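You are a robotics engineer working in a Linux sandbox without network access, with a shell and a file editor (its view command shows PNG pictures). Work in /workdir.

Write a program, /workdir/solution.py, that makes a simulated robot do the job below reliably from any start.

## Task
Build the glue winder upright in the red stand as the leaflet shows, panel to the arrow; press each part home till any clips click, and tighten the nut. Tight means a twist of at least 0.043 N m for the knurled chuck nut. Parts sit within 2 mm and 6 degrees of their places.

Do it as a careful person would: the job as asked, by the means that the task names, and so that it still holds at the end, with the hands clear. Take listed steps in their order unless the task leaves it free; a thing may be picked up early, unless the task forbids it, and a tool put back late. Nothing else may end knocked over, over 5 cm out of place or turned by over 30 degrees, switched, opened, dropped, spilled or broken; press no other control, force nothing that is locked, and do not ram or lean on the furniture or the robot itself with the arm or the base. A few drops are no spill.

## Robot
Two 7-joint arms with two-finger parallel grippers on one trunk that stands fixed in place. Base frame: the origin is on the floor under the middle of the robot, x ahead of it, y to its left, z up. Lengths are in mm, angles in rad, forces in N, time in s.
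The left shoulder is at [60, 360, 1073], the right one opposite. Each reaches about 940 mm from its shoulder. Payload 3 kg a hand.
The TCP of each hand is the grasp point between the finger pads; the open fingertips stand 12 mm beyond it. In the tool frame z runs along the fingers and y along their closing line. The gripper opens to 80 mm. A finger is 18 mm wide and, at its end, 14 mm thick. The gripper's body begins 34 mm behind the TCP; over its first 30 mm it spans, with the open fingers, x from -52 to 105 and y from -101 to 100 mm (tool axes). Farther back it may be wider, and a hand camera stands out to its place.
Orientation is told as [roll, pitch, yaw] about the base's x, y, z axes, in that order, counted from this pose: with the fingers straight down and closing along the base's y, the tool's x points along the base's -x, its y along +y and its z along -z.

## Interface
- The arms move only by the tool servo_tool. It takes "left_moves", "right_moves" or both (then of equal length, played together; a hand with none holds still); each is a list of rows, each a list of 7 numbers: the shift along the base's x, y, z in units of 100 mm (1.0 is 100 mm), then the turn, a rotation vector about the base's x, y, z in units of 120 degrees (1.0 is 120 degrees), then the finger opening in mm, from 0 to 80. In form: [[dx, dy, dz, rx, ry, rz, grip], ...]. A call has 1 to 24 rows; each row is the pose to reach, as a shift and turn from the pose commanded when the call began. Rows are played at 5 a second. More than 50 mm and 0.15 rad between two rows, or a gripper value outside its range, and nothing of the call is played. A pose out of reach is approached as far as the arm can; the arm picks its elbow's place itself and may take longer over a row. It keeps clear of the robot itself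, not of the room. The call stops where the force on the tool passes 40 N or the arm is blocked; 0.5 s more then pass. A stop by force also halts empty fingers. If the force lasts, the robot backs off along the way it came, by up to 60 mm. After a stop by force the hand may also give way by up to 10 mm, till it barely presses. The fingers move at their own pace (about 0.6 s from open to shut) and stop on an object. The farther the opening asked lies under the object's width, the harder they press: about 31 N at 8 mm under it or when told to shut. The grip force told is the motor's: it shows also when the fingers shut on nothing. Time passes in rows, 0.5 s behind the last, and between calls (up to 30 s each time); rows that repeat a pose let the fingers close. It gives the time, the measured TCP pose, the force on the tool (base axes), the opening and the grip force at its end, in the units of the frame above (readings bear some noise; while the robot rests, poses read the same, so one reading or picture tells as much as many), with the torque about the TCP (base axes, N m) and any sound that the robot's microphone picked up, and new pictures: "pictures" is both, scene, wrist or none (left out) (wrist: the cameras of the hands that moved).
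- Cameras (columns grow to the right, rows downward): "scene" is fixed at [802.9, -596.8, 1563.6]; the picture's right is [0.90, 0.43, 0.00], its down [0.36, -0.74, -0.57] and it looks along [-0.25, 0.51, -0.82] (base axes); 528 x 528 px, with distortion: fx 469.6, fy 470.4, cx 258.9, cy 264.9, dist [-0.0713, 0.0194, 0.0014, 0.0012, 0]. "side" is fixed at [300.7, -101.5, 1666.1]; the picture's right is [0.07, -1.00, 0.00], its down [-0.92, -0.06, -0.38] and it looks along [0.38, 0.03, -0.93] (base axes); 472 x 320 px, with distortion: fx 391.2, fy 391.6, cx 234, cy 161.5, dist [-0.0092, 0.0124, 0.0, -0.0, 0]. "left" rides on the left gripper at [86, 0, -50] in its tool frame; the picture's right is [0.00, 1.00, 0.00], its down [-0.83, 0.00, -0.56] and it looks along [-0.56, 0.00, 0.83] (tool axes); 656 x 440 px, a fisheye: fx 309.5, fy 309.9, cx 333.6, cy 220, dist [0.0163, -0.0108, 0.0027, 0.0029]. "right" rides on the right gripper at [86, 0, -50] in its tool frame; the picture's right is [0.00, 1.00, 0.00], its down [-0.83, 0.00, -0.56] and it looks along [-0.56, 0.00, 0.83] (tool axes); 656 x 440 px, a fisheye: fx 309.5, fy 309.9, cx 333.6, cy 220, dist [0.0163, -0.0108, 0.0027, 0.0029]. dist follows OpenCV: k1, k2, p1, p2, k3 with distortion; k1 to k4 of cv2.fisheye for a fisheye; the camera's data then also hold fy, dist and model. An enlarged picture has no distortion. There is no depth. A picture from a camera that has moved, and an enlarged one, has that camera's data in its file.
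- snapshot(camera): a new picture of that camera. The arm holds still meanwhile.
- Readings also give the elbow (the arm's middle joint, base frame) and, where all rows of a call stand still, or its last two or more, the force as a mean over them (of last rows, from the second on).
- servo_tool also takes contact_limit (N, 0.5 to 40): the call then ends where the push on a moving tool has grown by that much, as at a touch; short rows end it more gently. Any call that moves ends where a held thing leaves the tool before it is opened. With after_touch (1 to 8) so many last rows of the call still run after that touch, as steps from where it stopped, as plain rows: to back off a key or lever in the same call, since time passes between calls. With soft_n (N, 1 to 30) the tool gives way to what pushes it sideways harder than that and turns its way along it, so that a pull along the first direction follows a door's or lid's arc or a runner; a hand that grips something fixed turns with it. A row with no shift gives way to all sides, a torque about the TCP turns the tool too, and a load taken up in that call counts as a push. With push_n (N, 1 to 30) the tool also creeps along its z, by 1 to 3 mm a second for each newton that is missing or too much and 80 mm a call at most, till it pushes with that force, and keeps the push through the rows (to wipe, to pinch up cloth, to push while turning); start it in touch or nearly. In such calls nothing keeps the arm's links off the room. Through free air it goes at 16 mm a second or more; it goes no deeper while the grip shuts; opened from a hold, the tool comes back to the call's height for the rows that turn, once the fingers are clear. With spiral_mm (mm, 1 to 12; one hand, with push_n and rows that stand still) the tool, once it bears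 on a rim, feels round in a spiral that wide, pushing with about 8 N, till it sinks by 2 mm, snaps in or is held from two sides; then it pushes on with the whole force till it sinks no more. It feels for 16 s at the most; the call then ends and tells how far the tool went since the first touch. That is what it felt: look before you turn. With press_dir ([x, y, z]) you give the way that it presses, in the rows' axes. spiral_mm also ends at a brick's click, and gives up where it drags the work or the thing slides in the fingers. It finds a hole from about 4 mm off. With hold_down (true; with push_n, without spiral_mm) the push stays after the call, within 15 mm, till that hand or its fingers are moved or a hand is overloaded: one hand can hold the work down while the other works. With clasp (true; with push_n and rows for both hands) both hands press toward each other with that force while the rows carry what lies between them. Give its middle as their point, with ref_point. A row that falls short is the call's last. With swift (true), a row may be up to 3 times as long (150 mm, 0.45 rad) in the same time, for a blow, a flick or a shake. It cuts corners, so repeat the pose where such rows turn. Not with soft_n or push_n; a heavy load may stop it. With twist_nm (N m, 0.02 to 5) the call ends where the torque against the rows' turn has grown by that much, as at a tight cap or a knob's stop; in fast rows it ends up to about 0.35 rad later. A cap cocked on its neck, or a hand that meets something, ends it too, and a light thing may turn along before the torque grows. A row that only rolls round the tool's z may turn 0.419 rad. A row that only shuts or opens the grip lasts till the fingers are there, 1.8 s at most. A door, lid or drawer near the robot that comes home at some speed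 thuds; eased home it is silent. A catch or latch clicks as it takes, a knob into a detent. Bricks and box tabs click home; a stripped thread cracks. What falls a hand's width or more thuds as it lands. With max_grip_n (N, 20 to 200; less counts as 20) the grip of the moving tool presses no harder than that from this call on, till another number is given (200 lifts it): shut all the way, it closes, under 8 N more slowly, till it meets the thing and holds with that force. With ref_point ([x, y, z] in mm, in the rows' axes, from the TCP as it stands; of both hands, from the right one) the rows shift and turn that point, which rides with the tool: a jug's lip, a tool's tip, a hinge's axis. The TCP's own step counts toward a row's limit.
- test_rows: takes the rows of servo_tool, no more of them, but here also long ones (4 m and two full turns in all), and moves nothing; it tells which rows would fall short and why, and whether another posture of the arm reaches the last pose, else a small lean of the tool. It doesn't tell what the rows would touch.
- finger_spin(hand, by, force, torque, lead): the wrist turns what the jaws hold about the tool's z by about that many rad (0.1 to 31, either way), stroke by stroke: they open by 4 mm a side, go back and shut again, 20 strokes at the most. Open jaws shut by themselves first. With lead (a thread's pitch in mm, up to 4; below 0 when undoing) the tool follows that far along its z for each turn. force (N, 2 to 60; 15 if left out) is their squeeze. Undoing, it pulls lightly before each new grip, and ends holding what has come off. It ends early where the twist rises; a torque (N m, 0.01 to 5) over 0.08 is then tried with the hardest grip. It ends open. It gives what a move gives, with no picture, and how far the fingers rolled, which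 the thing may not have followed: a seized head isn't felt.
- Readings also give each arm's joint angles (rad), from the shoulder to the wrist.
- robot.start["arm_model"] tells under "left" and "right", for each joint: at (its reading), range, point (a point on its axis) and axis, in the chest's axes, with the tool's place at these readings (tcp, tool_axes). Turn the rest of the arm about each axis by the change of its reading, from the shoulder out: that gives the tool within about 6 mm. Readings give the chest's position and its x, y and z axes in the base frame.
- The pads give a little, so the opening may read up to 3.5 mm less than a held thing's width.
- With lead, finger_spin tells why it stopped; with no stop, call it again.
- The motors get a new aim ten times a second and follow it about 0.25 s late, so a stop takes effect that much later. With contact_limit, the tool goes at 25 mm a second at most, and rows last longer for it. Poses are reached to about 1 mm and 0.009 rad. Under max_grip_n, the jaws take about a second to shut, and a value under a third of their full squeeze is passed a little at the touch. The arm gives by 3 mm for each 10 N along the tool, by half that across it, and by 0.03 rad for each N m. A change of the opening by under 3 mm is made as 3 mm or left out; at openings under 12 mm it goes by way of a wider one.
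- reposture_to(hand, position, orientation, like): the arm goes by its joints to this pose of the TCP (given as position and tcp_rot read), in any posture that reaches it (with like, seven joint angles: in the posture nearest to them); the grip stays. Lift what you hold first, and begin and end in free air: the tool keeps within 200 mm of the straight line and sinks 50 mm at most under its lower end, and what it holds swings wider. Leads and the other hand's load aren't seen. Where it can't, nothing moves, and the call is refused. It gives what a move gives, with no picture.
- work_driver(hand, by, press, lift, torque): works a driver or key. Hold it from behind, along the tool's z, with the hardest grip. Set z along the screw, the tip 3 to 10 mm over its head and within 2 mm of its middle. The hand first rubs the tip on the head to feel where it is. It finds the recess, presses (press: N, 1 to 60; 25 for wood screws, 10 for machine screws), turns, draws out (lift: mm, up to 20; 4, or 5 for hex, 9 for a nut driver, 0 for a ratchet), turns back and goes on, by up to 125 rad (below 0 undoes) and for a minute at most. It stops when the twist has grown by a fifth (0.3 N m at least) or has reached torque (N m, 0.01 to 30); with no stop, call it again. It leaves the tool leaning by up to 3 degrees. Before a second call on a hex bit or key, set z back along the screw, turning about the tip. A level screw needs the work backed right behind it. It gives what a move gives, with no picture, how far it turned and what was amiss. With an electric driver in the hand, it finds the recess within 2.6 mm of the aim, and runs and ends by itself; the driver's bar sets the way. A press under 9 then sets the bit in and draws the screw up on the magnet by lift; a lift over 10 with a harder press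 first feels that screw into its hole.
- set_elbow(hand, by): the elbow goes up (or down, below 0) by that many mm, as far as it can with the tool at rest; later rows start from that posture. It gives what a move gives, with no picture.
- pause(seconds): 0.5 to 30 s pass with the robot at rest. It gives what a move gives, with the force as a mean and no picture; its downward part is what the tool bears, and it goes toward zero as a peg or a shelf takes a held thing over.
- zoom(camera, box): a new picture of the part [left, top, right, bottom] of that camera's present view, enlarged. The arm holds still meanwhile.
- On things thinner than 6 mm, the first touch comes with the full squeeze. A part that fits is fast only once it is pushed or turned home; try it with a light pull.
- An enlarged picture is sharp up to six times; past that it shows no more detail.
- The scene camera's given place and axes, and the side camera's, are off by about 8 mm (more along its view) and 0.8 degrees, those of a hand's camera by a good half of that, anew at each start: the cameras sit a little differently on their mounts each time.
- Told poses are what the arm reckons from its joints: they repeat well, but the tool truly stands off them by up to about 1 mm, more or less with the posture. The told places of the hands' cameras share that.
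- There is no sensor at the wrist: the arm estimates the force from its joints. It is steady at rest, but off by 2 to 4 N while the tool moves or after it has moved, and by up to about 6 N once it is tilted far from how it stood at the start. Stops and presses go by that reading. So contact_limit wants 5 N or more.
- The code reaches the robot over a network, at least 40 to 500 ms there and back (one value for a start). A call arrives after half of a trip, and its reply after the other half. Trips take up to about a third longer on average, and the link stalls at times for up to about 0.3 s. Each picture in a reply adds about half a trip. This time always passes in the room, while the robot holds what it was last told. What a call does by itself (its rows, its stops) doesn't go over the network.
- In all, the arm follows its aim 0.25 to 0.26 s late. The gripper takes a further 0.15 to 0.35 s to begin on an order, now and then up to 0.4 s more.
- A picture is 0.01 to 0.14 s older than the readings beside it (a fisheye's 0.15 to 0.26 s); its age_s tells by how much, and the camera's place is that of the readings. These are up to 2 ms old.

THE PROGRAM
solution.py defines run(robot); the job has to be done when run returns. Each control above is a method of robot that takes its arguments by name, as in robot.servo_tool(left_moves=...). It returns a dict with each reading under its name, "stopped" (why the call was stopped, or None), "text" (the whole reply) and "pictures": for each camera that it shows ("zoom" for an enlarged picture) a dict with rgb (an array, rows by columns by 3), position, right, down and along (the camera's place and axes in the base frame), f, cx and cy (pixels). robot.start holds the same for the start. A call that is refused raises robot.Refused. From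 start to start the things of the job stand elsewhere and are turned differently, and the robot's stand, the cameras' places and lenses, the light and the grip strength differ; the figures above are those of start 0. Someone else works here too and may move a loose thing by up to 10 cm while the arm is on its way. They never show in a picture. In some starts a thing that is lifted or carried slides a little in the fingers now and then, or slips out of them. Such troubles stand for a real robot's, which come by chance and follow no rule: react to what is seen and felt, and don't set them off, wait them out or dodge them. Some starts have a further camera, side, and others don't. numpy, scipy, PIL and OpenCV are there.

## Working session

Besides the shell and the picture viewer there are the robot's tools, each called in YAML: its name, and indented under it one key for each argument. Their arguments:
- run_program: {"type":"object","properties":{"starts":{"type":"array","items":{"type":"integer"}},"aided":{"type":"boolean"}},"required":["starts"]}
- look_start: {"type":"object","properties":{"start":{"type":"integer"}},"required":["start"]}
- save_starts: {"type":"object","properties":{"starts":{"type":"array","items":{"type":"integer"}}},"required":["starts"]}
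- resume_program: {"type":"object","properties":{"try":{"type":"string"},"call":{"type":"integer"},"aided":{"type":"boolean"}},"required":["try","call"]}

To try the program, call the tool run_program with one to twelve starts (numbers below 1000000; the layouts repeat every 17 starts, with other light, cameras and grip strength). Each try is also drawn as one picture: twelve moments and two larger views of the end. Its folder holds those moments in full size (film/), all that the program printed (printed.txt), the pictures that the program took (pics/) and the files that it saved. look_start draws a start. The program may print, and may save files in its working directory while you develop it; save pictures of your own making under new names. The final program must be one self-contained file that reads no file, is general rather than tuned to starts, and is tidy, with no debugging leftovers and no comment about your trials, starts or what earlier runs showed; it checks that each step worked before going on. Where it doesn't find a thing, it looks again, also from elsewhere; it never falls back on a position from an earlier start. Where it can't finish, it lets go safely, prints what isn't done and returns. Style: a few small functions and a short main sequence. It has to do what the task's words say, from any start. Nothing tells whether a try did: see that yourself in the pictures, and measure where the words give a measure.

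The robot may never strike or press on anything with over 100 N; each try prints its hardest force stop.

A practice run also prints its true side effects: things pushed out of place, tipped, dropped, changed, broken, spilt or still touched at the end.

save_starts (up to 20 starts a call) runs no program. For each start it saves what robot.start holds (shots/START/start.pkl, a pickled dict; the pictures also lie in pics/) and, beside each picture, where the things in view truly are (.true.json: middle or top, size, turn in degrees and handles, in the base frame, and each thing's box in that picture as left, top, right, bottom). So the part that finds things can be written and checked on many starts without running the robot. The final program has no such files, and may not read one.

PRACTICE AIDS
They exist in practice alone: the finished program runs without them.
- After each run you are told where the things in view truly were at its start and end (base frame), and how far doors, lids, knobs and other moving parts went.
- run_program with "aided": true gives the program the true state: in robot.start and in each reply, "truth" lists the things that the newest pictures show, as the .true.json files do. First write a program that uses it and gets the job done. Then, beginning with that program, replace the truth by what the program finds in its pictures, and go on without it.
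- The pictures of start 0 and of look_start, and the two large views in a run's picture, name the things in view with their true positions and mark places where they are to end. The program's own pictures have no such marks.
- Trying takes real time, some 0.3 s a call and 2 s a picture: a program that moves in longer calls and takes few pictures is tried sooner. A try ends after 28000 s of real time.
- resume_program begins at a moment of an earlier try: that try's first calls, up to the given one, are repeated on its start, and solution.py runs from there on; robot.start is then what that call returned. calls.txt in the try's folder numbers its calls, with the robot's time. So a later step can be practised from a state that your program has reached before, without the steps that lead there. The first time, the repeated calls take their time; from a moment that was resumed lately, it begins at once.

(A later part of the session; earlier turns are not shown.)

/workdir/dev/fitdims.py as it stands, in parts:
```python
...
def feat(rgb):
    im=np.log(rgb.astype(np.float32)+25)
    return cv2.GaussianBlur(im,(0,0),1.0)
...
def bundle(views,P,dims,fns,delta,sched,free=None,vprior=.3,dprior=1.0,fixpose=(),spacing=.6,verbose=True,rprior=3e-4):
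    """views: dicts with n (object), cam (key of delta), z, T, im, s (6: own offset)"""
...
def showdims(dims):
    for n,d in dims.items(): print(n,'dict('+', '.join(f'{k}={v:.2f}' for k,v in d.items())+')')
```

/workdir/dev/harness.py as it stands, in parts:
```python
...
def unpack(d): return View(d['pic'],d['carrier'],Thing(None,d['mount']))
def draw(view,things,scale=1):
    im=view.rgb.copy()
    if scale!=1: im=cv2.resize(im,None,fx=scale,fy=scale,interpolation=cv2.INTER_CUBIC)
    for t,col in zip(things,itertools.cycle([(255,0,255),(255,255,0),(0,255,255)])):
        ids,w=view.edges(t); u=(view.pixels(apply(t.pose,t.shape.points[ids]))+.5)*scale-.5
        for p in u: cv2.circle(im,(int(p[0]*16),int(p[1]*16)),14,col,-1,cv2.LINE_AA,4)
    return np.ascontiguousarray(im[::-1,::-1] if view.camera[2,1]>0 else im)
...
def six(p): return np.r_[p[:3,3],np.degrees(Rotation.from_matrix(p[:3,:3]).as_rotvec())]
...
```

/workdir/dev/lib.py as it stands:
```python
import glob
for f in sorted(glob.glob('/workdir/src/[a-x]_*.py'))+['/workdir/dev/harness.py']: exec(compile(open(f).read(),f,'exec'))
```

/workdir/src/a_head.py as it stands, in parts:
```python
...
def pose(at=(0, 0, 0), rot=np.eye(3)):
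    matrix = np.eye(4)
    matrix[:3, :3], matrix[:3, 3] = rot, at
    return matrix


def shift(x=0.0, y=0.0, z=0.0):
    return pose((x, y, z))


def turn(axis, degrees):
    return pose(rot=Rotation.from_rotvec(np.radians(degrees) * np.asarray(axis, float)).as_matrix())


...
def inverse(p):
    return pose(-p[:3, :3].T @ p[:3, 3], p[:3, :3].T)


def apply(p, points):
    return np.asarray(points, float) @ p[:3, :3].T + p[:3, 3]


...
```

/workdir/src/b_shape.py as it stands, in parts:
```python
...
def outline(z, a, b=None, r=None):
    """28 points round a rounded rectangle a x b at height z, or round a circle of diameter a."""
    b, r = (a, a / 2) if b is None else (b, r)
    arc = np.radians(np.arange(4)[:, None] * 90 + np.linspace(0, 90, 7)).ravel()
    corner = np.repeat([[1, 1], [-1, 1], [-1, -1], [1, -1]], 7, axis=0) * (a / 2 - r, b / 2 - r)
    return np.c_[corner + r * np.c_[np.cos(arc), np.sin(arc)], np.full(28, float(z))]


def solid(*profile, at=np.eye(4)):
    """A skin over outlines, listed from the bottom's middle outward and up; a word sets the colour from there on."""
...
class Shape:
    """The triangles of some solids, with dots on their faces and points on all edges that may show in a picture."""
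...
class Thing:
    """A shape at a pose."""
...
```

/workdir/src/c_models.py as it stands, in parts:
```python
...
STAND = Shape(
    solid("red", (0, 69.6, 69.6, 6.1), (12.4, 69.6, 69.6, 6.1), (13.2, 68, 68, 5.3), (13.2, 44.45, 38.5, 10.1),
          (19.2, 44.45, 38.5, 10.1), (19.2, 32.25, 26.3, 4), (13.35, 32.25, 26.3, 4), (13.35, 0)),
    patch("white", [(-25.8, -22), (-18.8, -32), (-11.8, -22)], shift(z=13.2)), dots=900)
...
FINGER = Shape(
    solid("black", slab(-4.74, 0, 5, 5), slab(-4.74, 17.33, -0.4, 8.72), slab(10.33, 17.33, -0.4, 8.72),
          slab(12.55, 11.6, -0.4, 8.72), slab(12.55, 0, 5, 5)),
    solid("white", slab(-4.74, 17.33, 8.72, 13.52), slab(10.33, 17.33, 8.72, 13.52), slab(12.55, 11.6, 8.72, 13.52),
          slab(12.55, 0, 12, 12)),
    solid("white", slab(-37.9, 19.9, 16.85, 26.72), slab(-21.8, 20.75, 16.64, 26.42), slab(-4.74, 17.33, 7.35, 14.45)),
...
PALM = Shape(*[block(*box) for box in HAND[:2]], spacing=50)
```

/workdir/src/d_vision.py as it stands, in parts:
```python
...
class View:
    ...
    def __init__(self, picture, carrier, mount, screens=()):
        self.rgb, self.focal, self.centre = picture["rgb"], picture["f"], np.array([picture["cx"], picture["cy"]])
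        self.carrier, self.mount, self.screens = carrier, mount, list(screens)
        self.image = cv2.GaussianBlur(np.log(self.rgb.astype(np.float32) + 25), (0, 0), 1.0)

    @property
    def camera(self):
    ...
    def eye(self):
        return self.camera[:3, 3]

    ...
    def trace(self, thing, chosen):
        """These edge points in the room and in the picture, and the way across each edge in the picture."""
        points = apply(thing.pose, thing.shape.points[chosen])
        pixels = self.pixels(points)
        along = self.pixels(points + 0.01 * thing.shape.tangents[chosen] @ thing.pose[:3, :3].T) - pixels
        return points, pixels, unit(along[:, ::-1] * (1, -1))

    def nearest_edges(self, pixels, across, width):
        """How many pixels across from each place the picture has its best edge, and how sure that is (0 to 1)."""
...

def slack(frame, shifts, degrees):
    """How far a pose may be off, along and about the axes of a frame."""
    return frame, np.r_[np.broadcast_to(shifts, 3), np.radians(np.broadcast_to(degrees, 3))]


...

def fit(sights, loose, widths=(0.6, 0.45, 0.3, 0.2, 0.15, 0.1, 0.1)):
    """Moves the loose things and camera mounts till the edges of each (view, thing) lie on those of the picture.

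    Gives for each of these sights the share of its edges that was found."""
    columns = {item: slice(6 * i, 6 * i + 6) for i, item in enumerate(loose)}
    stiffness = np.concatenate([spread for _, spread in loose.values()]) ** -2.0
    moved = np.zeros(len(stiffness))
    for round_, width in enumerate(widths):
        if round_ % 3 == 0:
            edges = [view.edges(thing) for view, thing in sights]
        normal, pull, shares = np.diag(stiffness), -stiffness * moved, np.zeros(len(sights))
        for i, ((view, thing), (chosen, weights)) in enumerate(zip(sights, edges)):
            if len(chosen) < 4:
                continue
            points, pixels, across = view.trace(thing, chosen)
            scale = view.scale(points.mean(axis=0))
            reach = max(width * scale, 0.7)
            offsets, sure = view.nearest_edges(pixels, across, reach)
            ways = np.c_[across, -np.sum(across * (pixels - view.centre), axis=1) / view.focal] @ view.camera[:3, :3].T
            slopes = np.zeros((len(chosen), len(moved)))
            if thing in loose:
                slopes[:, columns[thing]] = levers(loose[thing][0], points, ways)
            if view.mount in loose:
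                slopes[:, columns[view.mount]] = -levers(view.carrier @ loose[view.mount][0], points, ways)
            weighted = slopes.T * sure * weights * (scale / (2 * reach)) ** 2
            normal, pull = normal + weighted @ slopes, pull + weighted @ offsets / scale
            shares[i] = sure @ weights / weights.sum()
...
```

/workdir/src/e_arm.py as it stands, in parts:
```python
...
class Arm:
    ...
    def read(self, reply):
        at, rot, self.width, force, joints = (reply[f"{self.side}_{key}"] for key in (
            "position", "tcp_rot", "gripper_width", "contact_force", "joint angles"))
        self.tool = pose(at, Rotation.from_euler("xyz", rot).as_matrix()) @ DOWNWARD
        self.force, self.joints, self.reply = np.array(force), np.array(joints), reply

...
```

View /workdir/pics/m.png

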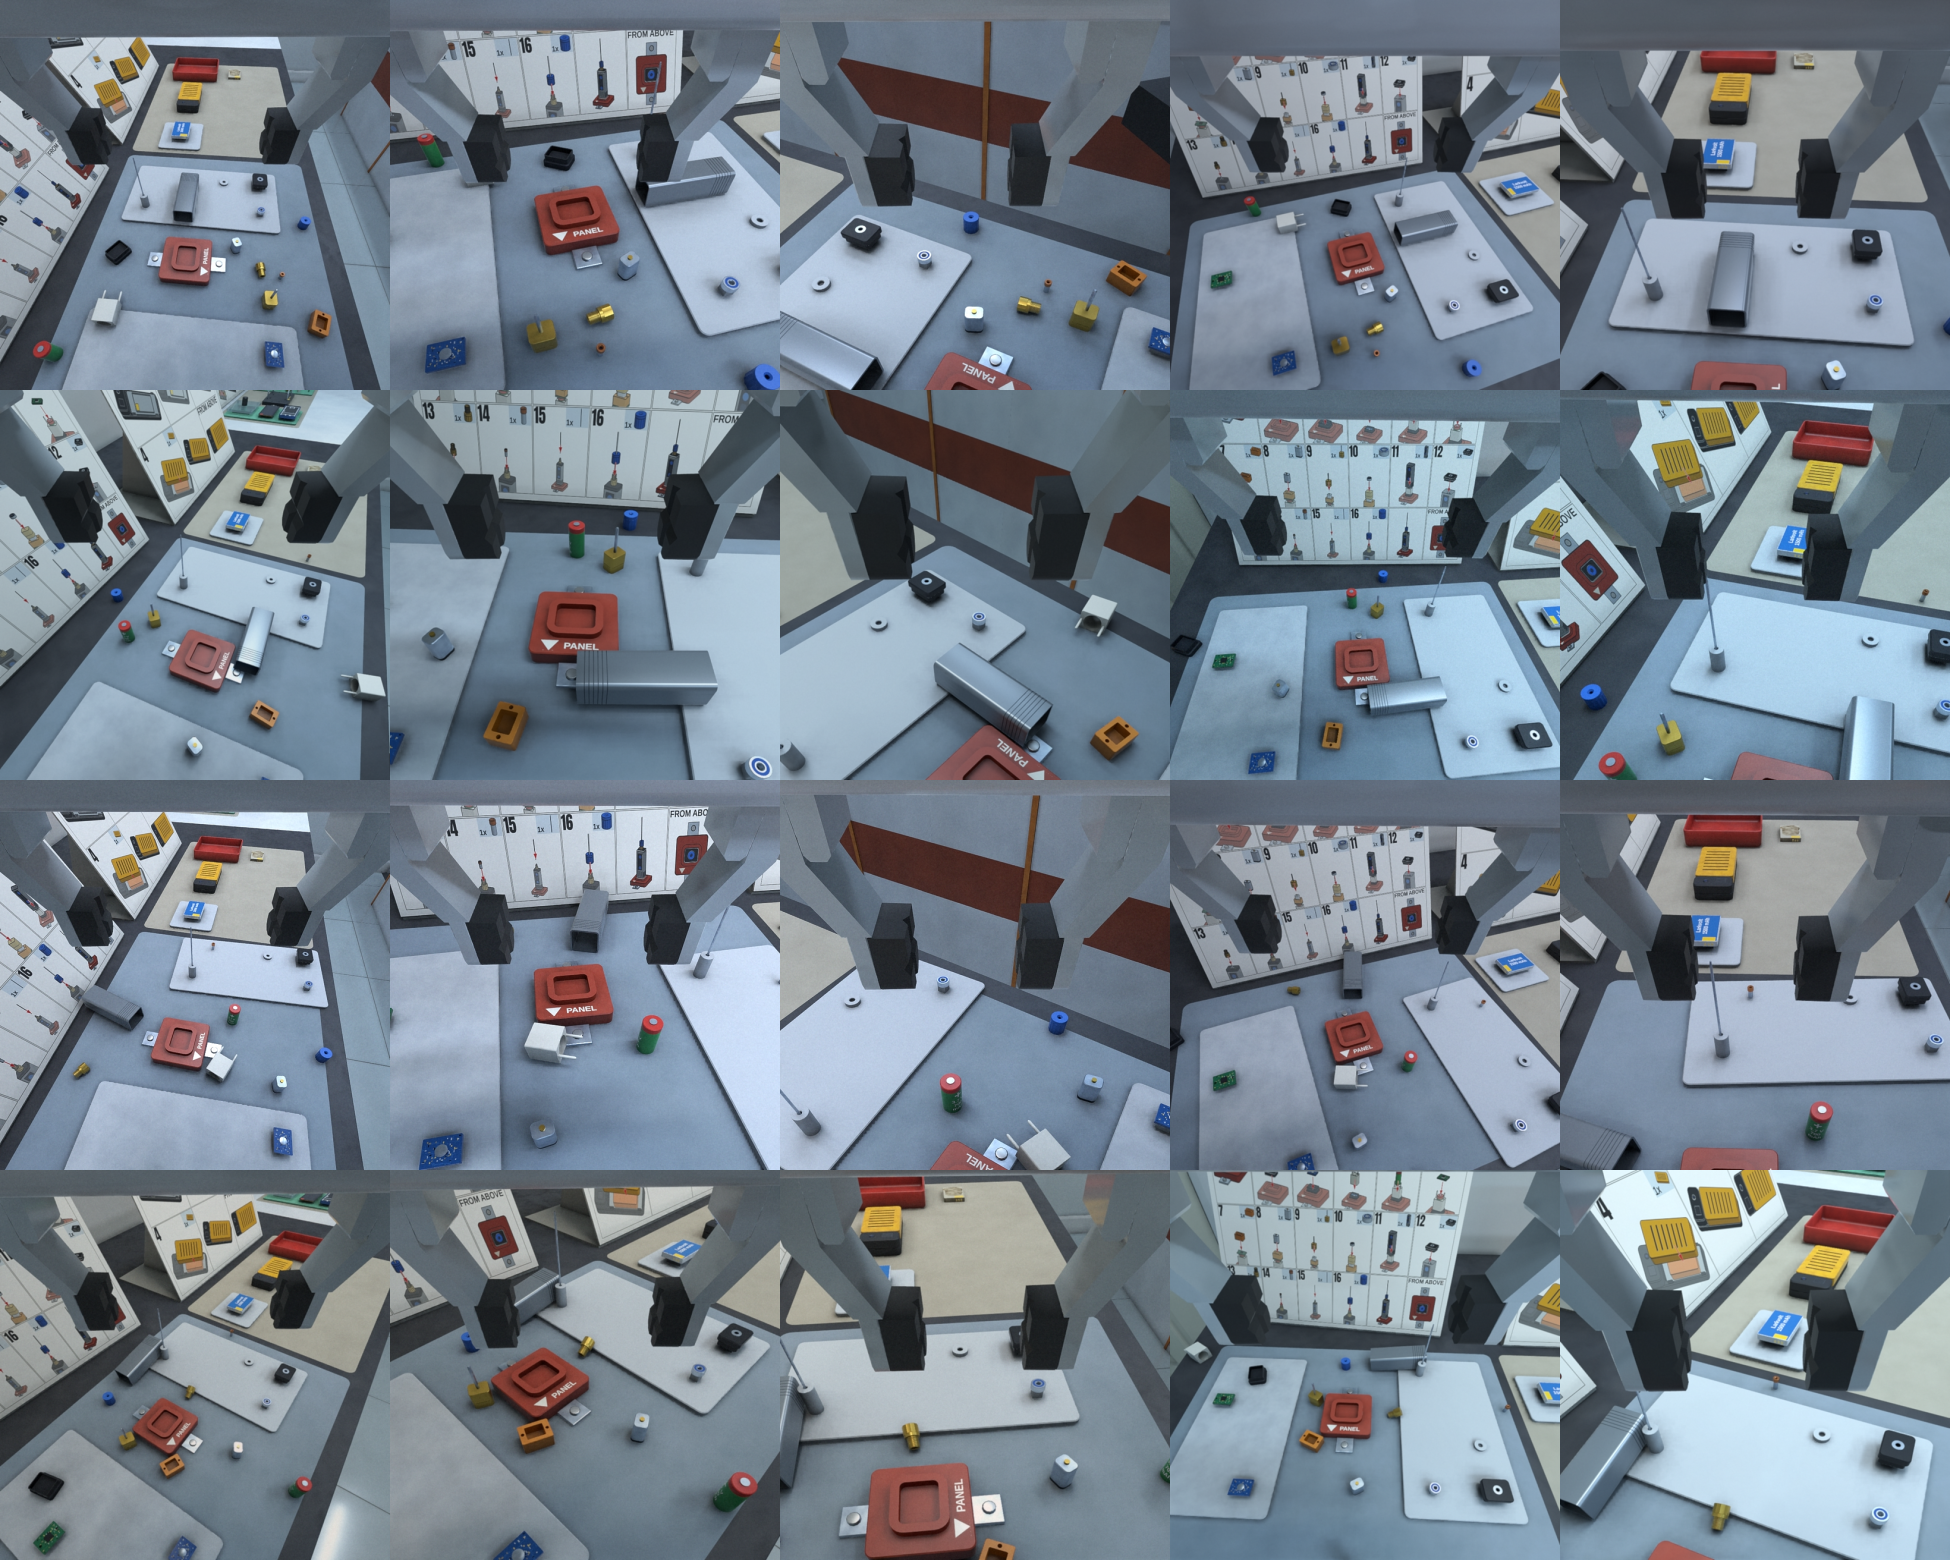

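```bash
cd /workdir && python3 - <<'E'
s=open('src/d_vision.py').read()
s=s.replace('''        self.image = cv2.GaussianBlur(np.log(self.rgb.astype(np.float32) + 25), (0, 0), 1.0)
''','''        self.image = cv2.GaussianBlur(np.log(self.rgb.astype(np.float32) + 25), (0, 0), 1.0)
        self.maps = {}
''')
s=s.replace('''

def slack(frame''','''
    def evidence(self, shrink):
        """Maps of the shrunk picture: one for edges of each slant, then one for each colour."""
        if shrink not in self.maps:
            small = cv2.resize(self.image, None, fx=shrink, fy=shrink, interpolation=cv2.INTER_AREA)
            right, down = cv2.Sobel(small, -1, 1, 0) / 8, cv2.Sobel(small, -1, 0, 1) / 8
            slants = np.arange(SLANTS) * np.pi / SLANTS
            slopes = np.array([np.linalg.norm(right * np.float32(np.cos(a)) + down * np.float32(np.sin(a)), axis=2) for a in slants])
            edges = np.maximum(slopes - 1.5 * np.roll(slopes, SLANTS // 2, axis=0), 0) / (slopes + 0.03)
            edges = [cv2.GaussianBlur(cv2.dilate(each, np.ones((2, 2)), anchor=(0, 0)), (0, 0), 0.7) for each in edges]
            edges = [cv2.blur(each, (2, 2), anchor=(1, 1)) for each in edges]
            self.maps[shrink] = (np.array(edges + colour_maps(np.exp(small) - 25)) * 255).astype(np.uint8)
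        return self.maps[shrink]

    def match(self, thing, reach, grain=0.35):
        """How well the thing fits the picture at best when shifted by up to reach (mm), and that shift in pixels."""
        scale = self.scale(thing.middle)
        shrink = min(1.0, 1.25 ** np.round(np.log(1 / (grain * scale)) / np.log(1.25)))
        chosen, weights = self.edges(thing)
        if len(chosen) < 4:
            return 0.0, np.zeros(2)
        _, pixels, across = self.trace(thing, chosen)
        layers = np.round(np.arctan2(across[:, 1], across[:, 0]) / np.pi * SLANTS).astype(int) % SLANTS
        weights = weights / weights.sum()
        maps, span = self.evidence(shrink), int(reach * scale * shrink) + 1
        cells = np.round((pixels + 0.5) * shrink - 0.5).astype(int)
        scores = np.zeros((2 * span + 1, 2 * span + 1), np.float32)
        for layer, (x, y), weight in zip(layers, cells, weights):
            piece = maps[layer, max(y - span, 0):y + span + 1, max(x - span, 0):x + span + 1]
            top, left = max(span - y, 0), max(span - x, 0)
            scores[top:top + piece.shape[0], left:left + piece.shape[1]] += piece * np.float32(weight / 255)
        best = np.unravel_index(scores.argmax(), scores.shape)
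        return scores[best], (np.array(best[::-1]) - span) / shrink


SLANTS = 8


def colour_maps(rgb):
    return []


def slack(frame''')
s=s.replace('''def fit(sights, loose, widths=(0.6, 0.45, 0.3, 0.2, 0.15, 0.1, 0.1)):''','''def fit(sights, loose, reaches=(), widths=(0.5, 0.4, 0.3, 0.2, 0.15, 0.1, 0.1)):''')
s=s.replace('''    for round_, width in enumerate(widths):
        if round_ % 3 == 0:''','''    for round_, width in enumerate((*reaches, *widths), -len(reaches)):
        if round_ <= 0 or round_ % 3 == 0:''')
s=s.replace('''            reach = max(width * scale, 0.7)
            offsets, sure = view.nearest_edges(pixels, across, reach)
''','''            if round_ < 0:
                sure, offset = view.match(thing, width)
                reach, offsets = 1.5 * scale, across @ offset
                sure = np.full(len(chosen), sure ** 2)
            else:
                reach = max(width * scale, 0.7)
                offsets, sure = view.nearest_edges(pixels, across, reach)
''')
open('src/d_vision.py','w').write(s)
E
cat > dev/cal1.py <<'E'
exec(open('/workdir/dev/lib.py').read())
CAM=pose([86,0,-50],Rotation.from_matrix(np.array([[0,1,0],[-0.8275,0,-0.5615],[-0.5615,0,0.8275]]).T).as_matrix())
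def finger_sights(o,side,mount):
    out=[]
    for s,w,d in o['fingers']:
        if s!=side: continue
        v=unpack(d); v.mount=mount; v.carrier=np.eye(4); F=[Thing(FINGER,turn(Z,k)@shift(y=w/2)) for k in(0,180)]; v.screens=[Thing(PALM,np.eye(4))]
        out+=[(v,f) for f in F]
    return out
if __name__=='__main__':
  res={}
  for f in sorted(glob.glob('runs/010_start*/survey.pkl')):
    o=pickle.load(open(f,'rb')); print(f)
    for side in('left','right'):
        t0=time.time(); m=Thing(None,[d for s,w,d in o['fingers'] if s==side][0]['mount'].copy())
        FS=finger_sights(o,side,m); sh=fit(FS,{m:slack(m.pose,4,.6)},(7,3,1.5)); m1=m.pose.copy()
        st=Thing(STAND,o['S'].copy()); SS=[]
        for s,d in o['stand']:
            if s==side: v=unpack(d); v.mount=m; SS.append((v,st))
        st.pose=max((o['S']@turn(Z,a) for a in(-4,-2,0,2,4)),key=lambda p:SS[0][0].match(Thing(STAND,p),40,.6)[0])
        sh1=fit(SS,{st:slack(st.pose,20,(.1,.1,3))},(40,4,2)); s1=st.pose.copy()
        sh2=fit(SS+FS,{st:slack(st.pose,5,(.1,.1,3)),m:slack(m.pose,4,.6)},(1.5,))
        print(side[0],'m',six(inverse(CAM)@m1),'dm',six(inverse(m1)@m.pose),'S',six(st.pose)[[0,1,2,5]],'F %.2f %.2f'%(sh.mean(),sh2[len(SS):].mean()),sh1,sh2[:len(SS)],'%.1fs'%(time.time()-t0))
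        res[f,side]=(m.pose,st.pose)
  pickle.dump(res,open('dev/cal1.pkl','wb'))
E
python3 dev/cal1.py
```

```text
runs/010_start18/survey.pkl
l m [-4.37 -3.21 -6.59  0.1  -0.06  0.14] dm [ 0.17 -0.66 -0.03 -0.33 -0.03  0.04] S [593.39 -64.03 740.96 -45.08] F 0.38 0.35 [0.14 0.51 0.42] [0.29 0.54 0.6 ] 0.8s
r m [-0.43 -0.35 -8.66 -0.11  0.15 -0.12] dm [ 0.59  0.3  -0.51  0.27 -0.22  0.1 ] S [593.11 -63.75 739.89 -45.08] F 0.35 0.33 [0.1  0.34 0.22] [0.56 0.46 0.58] 0.7s
runs/010_start19/survey.pkl
l m [-1.52  1.47  6.92  0.03 -0.14 -0.4 ] dm [ 0.5  -0.46  0.1  -0.28 -0.32  0.01] S [593.71 -63.73 740.91 -44.89] F 0.41 0.40 [0.33 0.46 0.15] [0.66 0.62 0.64] 0.8s
r m [ 0.57  2.87  2.59  0.07  0.03 -0.23] dm [ 1.06  0.07 -0.42  0.14 -0.47  0.19] S [593.81 -63.59 740.36 -45.1 ] F 0.31 0.30 [0.17 0.17 0.19] [0.6  0.51 0.54] 0.8s
runs/010_start20/survey.pkl
l m [-5.07 -1.42 -0.78  0.5  -0.03 -0.02] dm [ 0.59 -0.25  0.05 -0.13 -0.27  0.12] S [594.32   7.07 740.69 -45.13] F 0.36 0.36 [0.33 0.33 0.23] [0.59 0.62 0.62] 0.7s
r m [ 3.05  1.68  2.3  -0.33 -0.13  0.14] dm [-0.16 -0.16 -0.26 -0.01  0.14 -0.05] S [594.43   7.07 741.   -44.98] F 0.34 0.32 [0.58 0.22 0.35] [0.57 0.45 0.51] 0.7s
runs/010_start21/survey.pkl
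l m [-2.38  1.46  7.99 -0.05  0.28 -0.13] dm [ 1.06 -0.34  0.23 -0.26 -0.47  0.29] S [664.65   6.71 740.05 -45.23] F 0.38 0.35 [0.24 0.38 0.16] [0.61 0.59 0.57] 0.7s
r m [ 1.77  1.79  7.26  0.76  0.44 -0.05] dm [ 1.05  0.24 -0.13  0.16 -0.42  0.29] S [664.89   7.09 740.54 -45.21] F 0.38 0.35 [0.14 0.17 0.21] [0.35 0.62 0.58] 0.7s
runs/010_start22/survey.pkl
l m [-0.73 -1.02 12.03  0.13  0.29 -0.2 ] dm [ 0.58 -0.07 -0.05 -0.01 -0.23  0.16] S [629.34 112.68 740.76 -45.18] F 0.38 0.37 [0.36 0.44 0.36] [0.6  0.44 0.61] 0.7s
r m [-0.21 -0.87 -1.55 -0.11 -0.19 -0.62] dm [ 0.38 -0.22 -0.37 -0.04 -0.13  0.04] S [630.04 112.71 740.86 -45.01] F 0.37 0.37 [0.36 0.53 0.35] [0.32 0.54 0.59] 0.7s
runs/010_start23/survey.pkl
l m [-2.46  1.65  1.89 -0.34 -0.42 -0.08] dm [ 0.52 -0.36  0.01 -0.17 -0.35 -0.07] S [663.96  77.83 739.99 -44.91] F 0.37 0.35 [0.29 0.32 0.25] [0.65 0.52 0.63] 0.7s
r m [-3.27 -1.13 -2.49 -0.27 -0.12  0.23] dm [-0.   -0.23 -0.1  -0.08 -0.08 -0.1 ] S [665.52  76.95 741.68 -44.87] F 0.37 0.37 [0.68 0.61 0.11] [0.65 0.54 0.6 ] 0.6s
runs/010_start24/survey.pkl
l m [-1.53 -0.72 -2.98  0.3  -0.26  0.14] dm [ 0.64 -0.35 -0.15 -0.15 -0.26  0.11] S [699.38 -29.24 740.51 -45.17] F 0.37 0.36 [0.36 0.6  0.35] [0.59 0.49 0.59] 0.7s
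r m [-2.19  2.26 -2.41 -0.04 -0.26 -0.28] dm [ 0.1   0.01 -0.39  0.09 -0.04 -0.06] S [700.43 -29.94 741.05 -45.15] F 0.33 0.33 [0.42 0.39 0.25] [0.45 0.44 0.32] 0.7s
runs/010_start25/survey.pkl
l m [-0.19 -3.64 -2.67  0.48 -0.49  0.05] dm [ 0.81 -0.37 -0.08 -0.18 -0.26  0.2 ] S [594.4  -63.9  741.35 -45.28] F 0.36 0.34 [0.29 0.59 0.43] [0.45 0.5  0.52] 0.7s
r m [-0.51  0.65 -9.24 -0.4   0.23 -0.06] dm [ 0.82  0.21 -0.12  0.13 -0.22  0.42] S [594.93 -64.47 740.03 -45.5 ] F 0.34 0.34 [0.12 0.5  0.38] [0.56 0.6  0.57] 0.7s
runs/010_start26/survey.pkl
l m [ 3.17  3.64 -3.32 -0.12 -0.37  0.23] dm [ 1.89  0.24  0.22  0.03 -0.77  0.62] S [628.85  41.73 739.75 -45.51] F 0.33 0.32 [0.19 0.23 0.24] [0.59 0.56 0.62] 0.7s
r m [-0.64 -0.34 -4.53 -0.19  0.05  0.08] dm [ 0.52 -0.01 -0.24  0.05 -0.11  0.21] S [629.94  41.99 741.   -45.21] F 0.31 0.30 [0.2  0.51 0.44] [0.38 0.6  0.59] 0.7s
runs/010_start29/survey.pkl
l m [-1.38  3.66 -1.48  0.15  0.22  0.18] dm [-0.35  0.37 -0.35  0.28  0.09 -0.16] S [674.69 -15.01 740.48 -89.86] F 0.32 0.31 [0.44 0.25 0.41] [0.65 0.59 0.65] 0.7s
r m [-1.06 -0.62 -9.   -0.07  0.17 -0.4 ] dm [ 0.54  0.23 -0.35  0.22 -0.31 -0.06] S [675.08 -16.2  740.12 -90.08] F 0.35 0.32 [0.28 0.18 0.2 ] [0.63 0.43 0.6 ] 0.7s
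runs/010_start31/survey.pkl
l m [ 0.21 -4.23 -4.33  0.08  0.29  0.46] dm [-0.07  0.66 -0.35  0.41 -0.1  -0.28] S [ 574.58 -315.19  739.82  -89.83] F 0.42 0.36 [0.2  0.63 0.4 ] [0.52 0.53 0.6 ] 0.8s
r m [-1.1   5.83 11.74 -0.4  -0.26  0.1 ] dm [ 0.3  -0.31  0.01 -0.2  -0.05  0.17] S [ 576.17 -315.53  742.56  -90.38] F 0.37 0.35 [0.63 0.23 0.61] [0.6  0.4  0.42] 0.8s
runs/010_start33/survey.pkl
l m [-0.91  1.69  3.56  0.26 -0.1  -0.06] dm [ 0.31  0.39 -0.2   0.26 -0.15  0.06] S [ 574.67 -364.8   739.6   -90.1 ] F 0.44 0.44 [0.33 0.38] [0.65 0.67] 0.6s
r m [-2.18  4.26  3.73  0.11  0.16  0.19] dm [ 1.06  0.24 -0.33  0.21 -0.35  0.44] S [ 575.68 -365.37  740.49  -90.62] F 0.33 0.33 [0.17 0.15 0.34] [0.57 0.48 0.52] 0.7s
```

```bash
cd /workdir && python3 - <<'E'
__name__='x'
exec(open('dev/cal1.py').read())
res=pickle.load(open('dev/cal1.pkl','rb')); ims=[]
for k,side,i in ((31,'right',4),(24,'left',2)):
    f=f'runs/010_start{k}/survey.pkl'; o=pickle.load(open(f,'rb')); FS=finger_sights(o,side,Thing(None,res[f,side][0]))
    v=FS[i][0]; v.rgb=(255*(v.rgb/255.)**.6).astype(np.uint8)
    ims+=[draw(v,[],2)[:760],draw(v,[FS[i][1],FS[i+1][1],Thing(PALM,np.eye(4))],2)[:760]]
im=np.vstack([np.hstack([ims[0],ims[2]]),np.hstack([ims[1],ims[3]])])
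cv2.imwrite('pics/m.png',cv2.resize(im,None,fx=.75,fy=.75,interpolation=cv2.INTER_AREA)[...,::-1])
E
```

```text
(no output)
```

View /workdir/pics/m.png

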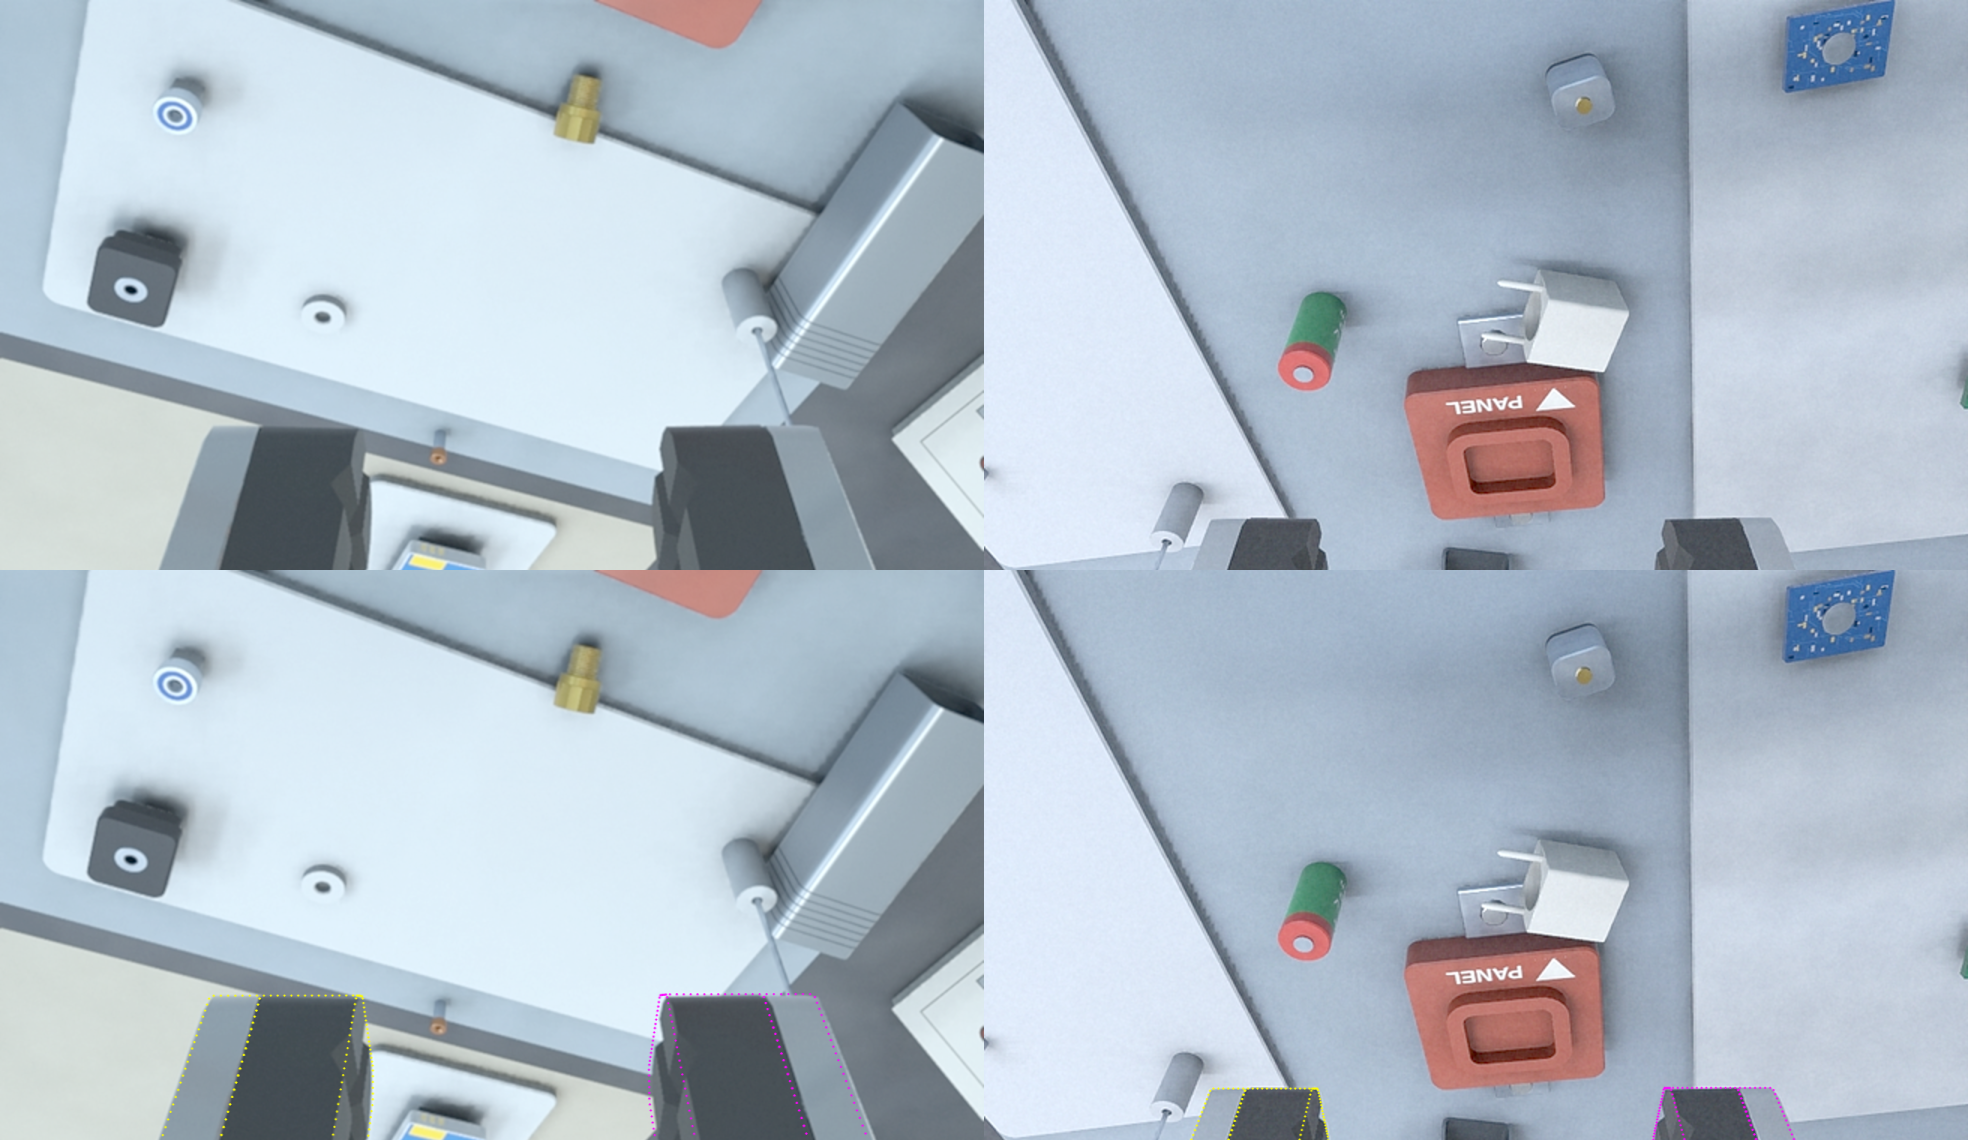

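```bash
cd /workdir && cat > dev/cal2.py <<'E'
exec(open('/workdir/dev/lib.py').read()); PD=draw; TH=Thing
exec(open('/workdir/dev/fitdims.py').read()); exec(open('/workdir/dev/specs.py').read())
res=pickle.load(open('dev/cal1.pkl','rb'))
def slab(z,wide,near,far,x=0): return outline(z,wide,far-near,0)+(x,(near+far)/2,0)
def finger(p):
    x=p['x']
    return [solid('black',slab(p['z0'],0,5,5),slab(p['z0'],p['w'],p['y0'],p['y1'],x),slab(p['z1'],p['w'],p['y0'],p['y1'],x),slab(p['z2'],p['wt'],p['y0'],p['y1'],x),slab(p['z2'],0,5,5)),
            solid('grey',slab(p['z5'],p['w5'],p['a5'],p['b5'],p['x5']),slab(p['z4'],p['w4'],p['a4'],p['b4'],p['x5']),slab(p['z0'],p['w'],p['a3'],p['b3'],x)),
            solid('grey',slab(p['z0'],p['w'],p['y1'],p['y3'],x),slab(p['z1'],p['w'],p['y1'],p['y2'],x),slab(p['z2'],p['wt'],p['y1'],p['y2'],x),slab(p['z2'],0,12,12)),
            solid('grey',slab(p['z5'],p['w5'],p['c5'],p['a5'],p['x5']),slab(p['z6'],p['w4'],p['c5'],p['a4'],p['x5']),slab(p['z4'],p['w6'],p['c6'],p['a4'],p['x5']),slab(p['z4'],0,15,15))]
fd=dict(x=0,x5=0,z0=-4.74,z1=10.33,z2=12.55,w=17.33,wt=11.6,y0=-.3,y1=8.72,y2=13.52,y3=13.9,a3=7.35,b3=14.45,z4=-21.8,w4=20.75,a4=16.64,b4=26.42,z5=-37.9,w5=19.9,a5=16.85,b5=26.72,c5=10.84,z6=-23,w6=19.9,c6=12.18)
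sd=pickle.load(open('dev/fit3.pkl','rb'))[2]['stand']
views=[]; P={'f':np.eye(4)}; delta={}
pal=TH(PALM,np.eye(4))
for f in sorted(glob.glob('runs/010_start*/survey.pkl')):
    o=pickle.load(open(f,'rb'))
    P[f]=res[f,'right'][1].copy()
    for s in('left','right'): delta[f,s]=res[f,s][0].copy()
    for s,w,d in o['fingers']:
        im=feat(d['pic']['rgb'])
        for k in(0,180):
            Pf=turn(Z,k)@shift(y=w/2)
            views.append(dict(n='f',cam=(f,s),z=d['pic'],T=inverse(Pf),im=im,s=np.zeros(6),w=w,k=k,prior=.08,hide=lambda e,p:apply(np.eye(4),p)[:,2]<-30))
    for s,d in o['stand']: views.append(dict(n=f,m='stand',cam=(f,s),z=d['pic'],T=d['carrier'],im=feat(d['pic']['rgb']),s=np.zeros(6),prior=.3))
dims={'f':fd,'stand':sd}
bundle(views,P,dims,{'f':finger,'stand':stand},delta,[.6,.5,.4,.3,.3,.2,.2,.15,.15,.15,.12,.12],fixpose=['f'],rprior=1e-4,verbose=False)
showdims(dims)
for f in P: print(f,six(P[f]))
for k in(0,180):
  for w in(70,50,30): a=np.array([ (delta[v['cam']][:3,:3]@v['s'][:3]) for v in views if v['n']=='f' and v['k']==k and abs(v['w']-w)<2]); print(k,w,a.mean(0),a.std(0),np.mean([v['score'] for v in views if v['n']=='f' and v['k']==k and abs(v['w']-w)<2]))
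for s in('left','right'):
    a=np.array([v['Tn'][:3,:3]@v['s'][:3] for v in views if v['n']!='f' and v['cam'][1]==s]); print(s,a.mean(0),a.std(0))
print([round(v['score'],2) for v in views if v['n']!='f'])
pickle.dump((delta,P,dims),open('dev/cal2.pkl','wb'))
sh=Shape(*finger(dims['f']),spacing=.5); ims=[]
for v in [v for v in views if v['n']=='f' and v['w']<35][2:6]:
    z=dict(v['z']); z['rgb']=(255*(z['rgb']/255.)**.6).astype(np.uint8); im=draw(z,v['Tn'],sh,np.eye(4),2)[550:,(656 if v['k']==0 else 0):][:,:656]; ims.append(im[::-1,::-1])
cv2.imwrite('pics/m.png',np.vstack([np.hstack(ims[:2]),np.hstack(ims[2:])])[...,::-1])
E
time python3 dev/cal2.py
```

```text
f dict(x=0.05, x5=0.09, z0=-4.89, z1=10.46, z2=12.49, w=17.08, wt=10.64, y0=-0.01, y1=9.45, y2=14.21, y3=14.41, a3=8.13, b3=15.65, z4=-22.05, w4=20.97, a4=17.37, b4=25.13, z5=-37.24, w5=19.66, a5=17.78, b5=28.42, c5=11.50, z6=-23.23, w6=20.32, c6=12.68)
stand dict(a=70.00, b=69.98, r=6.16, h=13.25, c=0.81, ra=44.65, rb=38.64, rr=10.09, H=19.27, ia=32.42, ib=26.47, ir=4.05, f=13.38)
f [-0.  0.  0. -0. -0. -0.]
runs/010_start18/survey.pkl [593.22  -63.261 739.727  -0.123   0.042 -44.937]
runs/010_start19/survey.pkl [593.723 -63.423 739.925  -0.055  -0.067 -44.904]
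runs/010_start20/survey.pkl [594.153   7.353 740.238  -0.073  -0.085 -44.93 ]
runs/010_start21/survey.pkl [664.722   7.388 740.091  -0.019  -0.027 -44.95 ]
runs/010_start22/survey.pkl [629.355 113.153 740.114  -0.077  -0.073 -44.886]
runs/010_start23/survey.pkl [665.249  77.417 740.255  -0.073  -0.147 -44.973]
runs/010_start24/survey.pkl [699.845 -28.889 739.508  -0.074  -0.058 -45.008]
runs/010_start25/survey.pkl [594.183 -63.88  740.644  -0.031  -0.07  -44.957]
runs/010_start26/survey.pkl [629.131  42.652 740.149  -0.039  -0.058 -44.976]
runs/010_start29/survey.pkl [674.81  -15.259 739.903  -0.064  -0.11  -89.979]
runs/010_start31/survey.pkl [ 576.46  -314.995  741.598    0.134   -0.065  -90.048]
runs/010_start33/survey.pkl [ 575.097 -365.141  740.056   -0.035   -0.022  -90.004]
0 70 [ 0.013  0.024 -0.01 ] [0.026 0.036 0.018] 0.5231986089867037
0 50 [-0.014 -0.003  0.001] [0.013 0.042 0.021] 0.5320589141510381
0 30 [ 0.002 -0.022  0.015] [0.017 0.045 0.022] 0.5814032166358868
180 70 [ 0.006  0.01  -0.004] [0.023 0.04  0.021] 0.5137201252954715
180 50 [-0.01  -0.003 -0.002] [0.017 0.034 0.02 ] 0.5283756457316234
180 30 [ 0.006 -0.007  0.002] [0.025 0.047 0.018] 0.5453837979252755
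left [-0.075 -0.053 -0.071] [0.283 0.325 0.374]
right [0.073 0.052 0.069] [0.264 0.264 0.34 ]
[np.float64(0.64), np.float64(0.59), np.float64(0.6), np.float64(0.61), np.float64(0.65), np.float64(0.62), np.float64(0.68), np.float64(0.63), np.float64(0.65), np.float64(0.63), np.float64(0.6), np.float64(0.54), np.float64(0.61), np.float64(0.61), np.float64(0.61), np.float64(0.62), np.float64(0.57), np.float64(0.54), np.float64(0.67), np.float64(0.59), np.float64(0.62), np.float64(0.64), np.float64(0.65), np.float64(0.64), np.float64(0.64), np.float64(0.54), np.float64(0.64), np.float64(0.57), np.float64(0.59), np.float64(0.6), np.float64(0.31), np.float64(0.2), np.float64(0.33), np.float64(0.67), np.float64(0.62), np.float64(0.65), np.float64(0.67), np.float64(0.6), np.float64(0.63), np.float64(0.61), np.float64(0.66), np.float64(0.64), np.float64(0.63), np.float64(0.58), np.float64(0.6), np.float64(0.64), np.float64(0.62), np.float64(0.6), np.float64(0.63), np.float64(0.27), np.float64(0.65), np.float64(0.66), np.float64(0.62), np.float64(0.6), np.float64(0.66), np.float64(0.65), np.float64(0.64), np.float64(0.61), np.float64(0.56), np.float64(0.59), np.float64(0.09), np.float64(0.07), np.float64(0.18), np.float64(0.64), np.float64(0.62), np.float64(0.63), np.float64(0.66), np.float64(0.67), np.float64(0.63), np.float64(0.56), np.float64(0.57)]
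real	0m14.796s
user	0m24.942s
sys	0m1.184s
```

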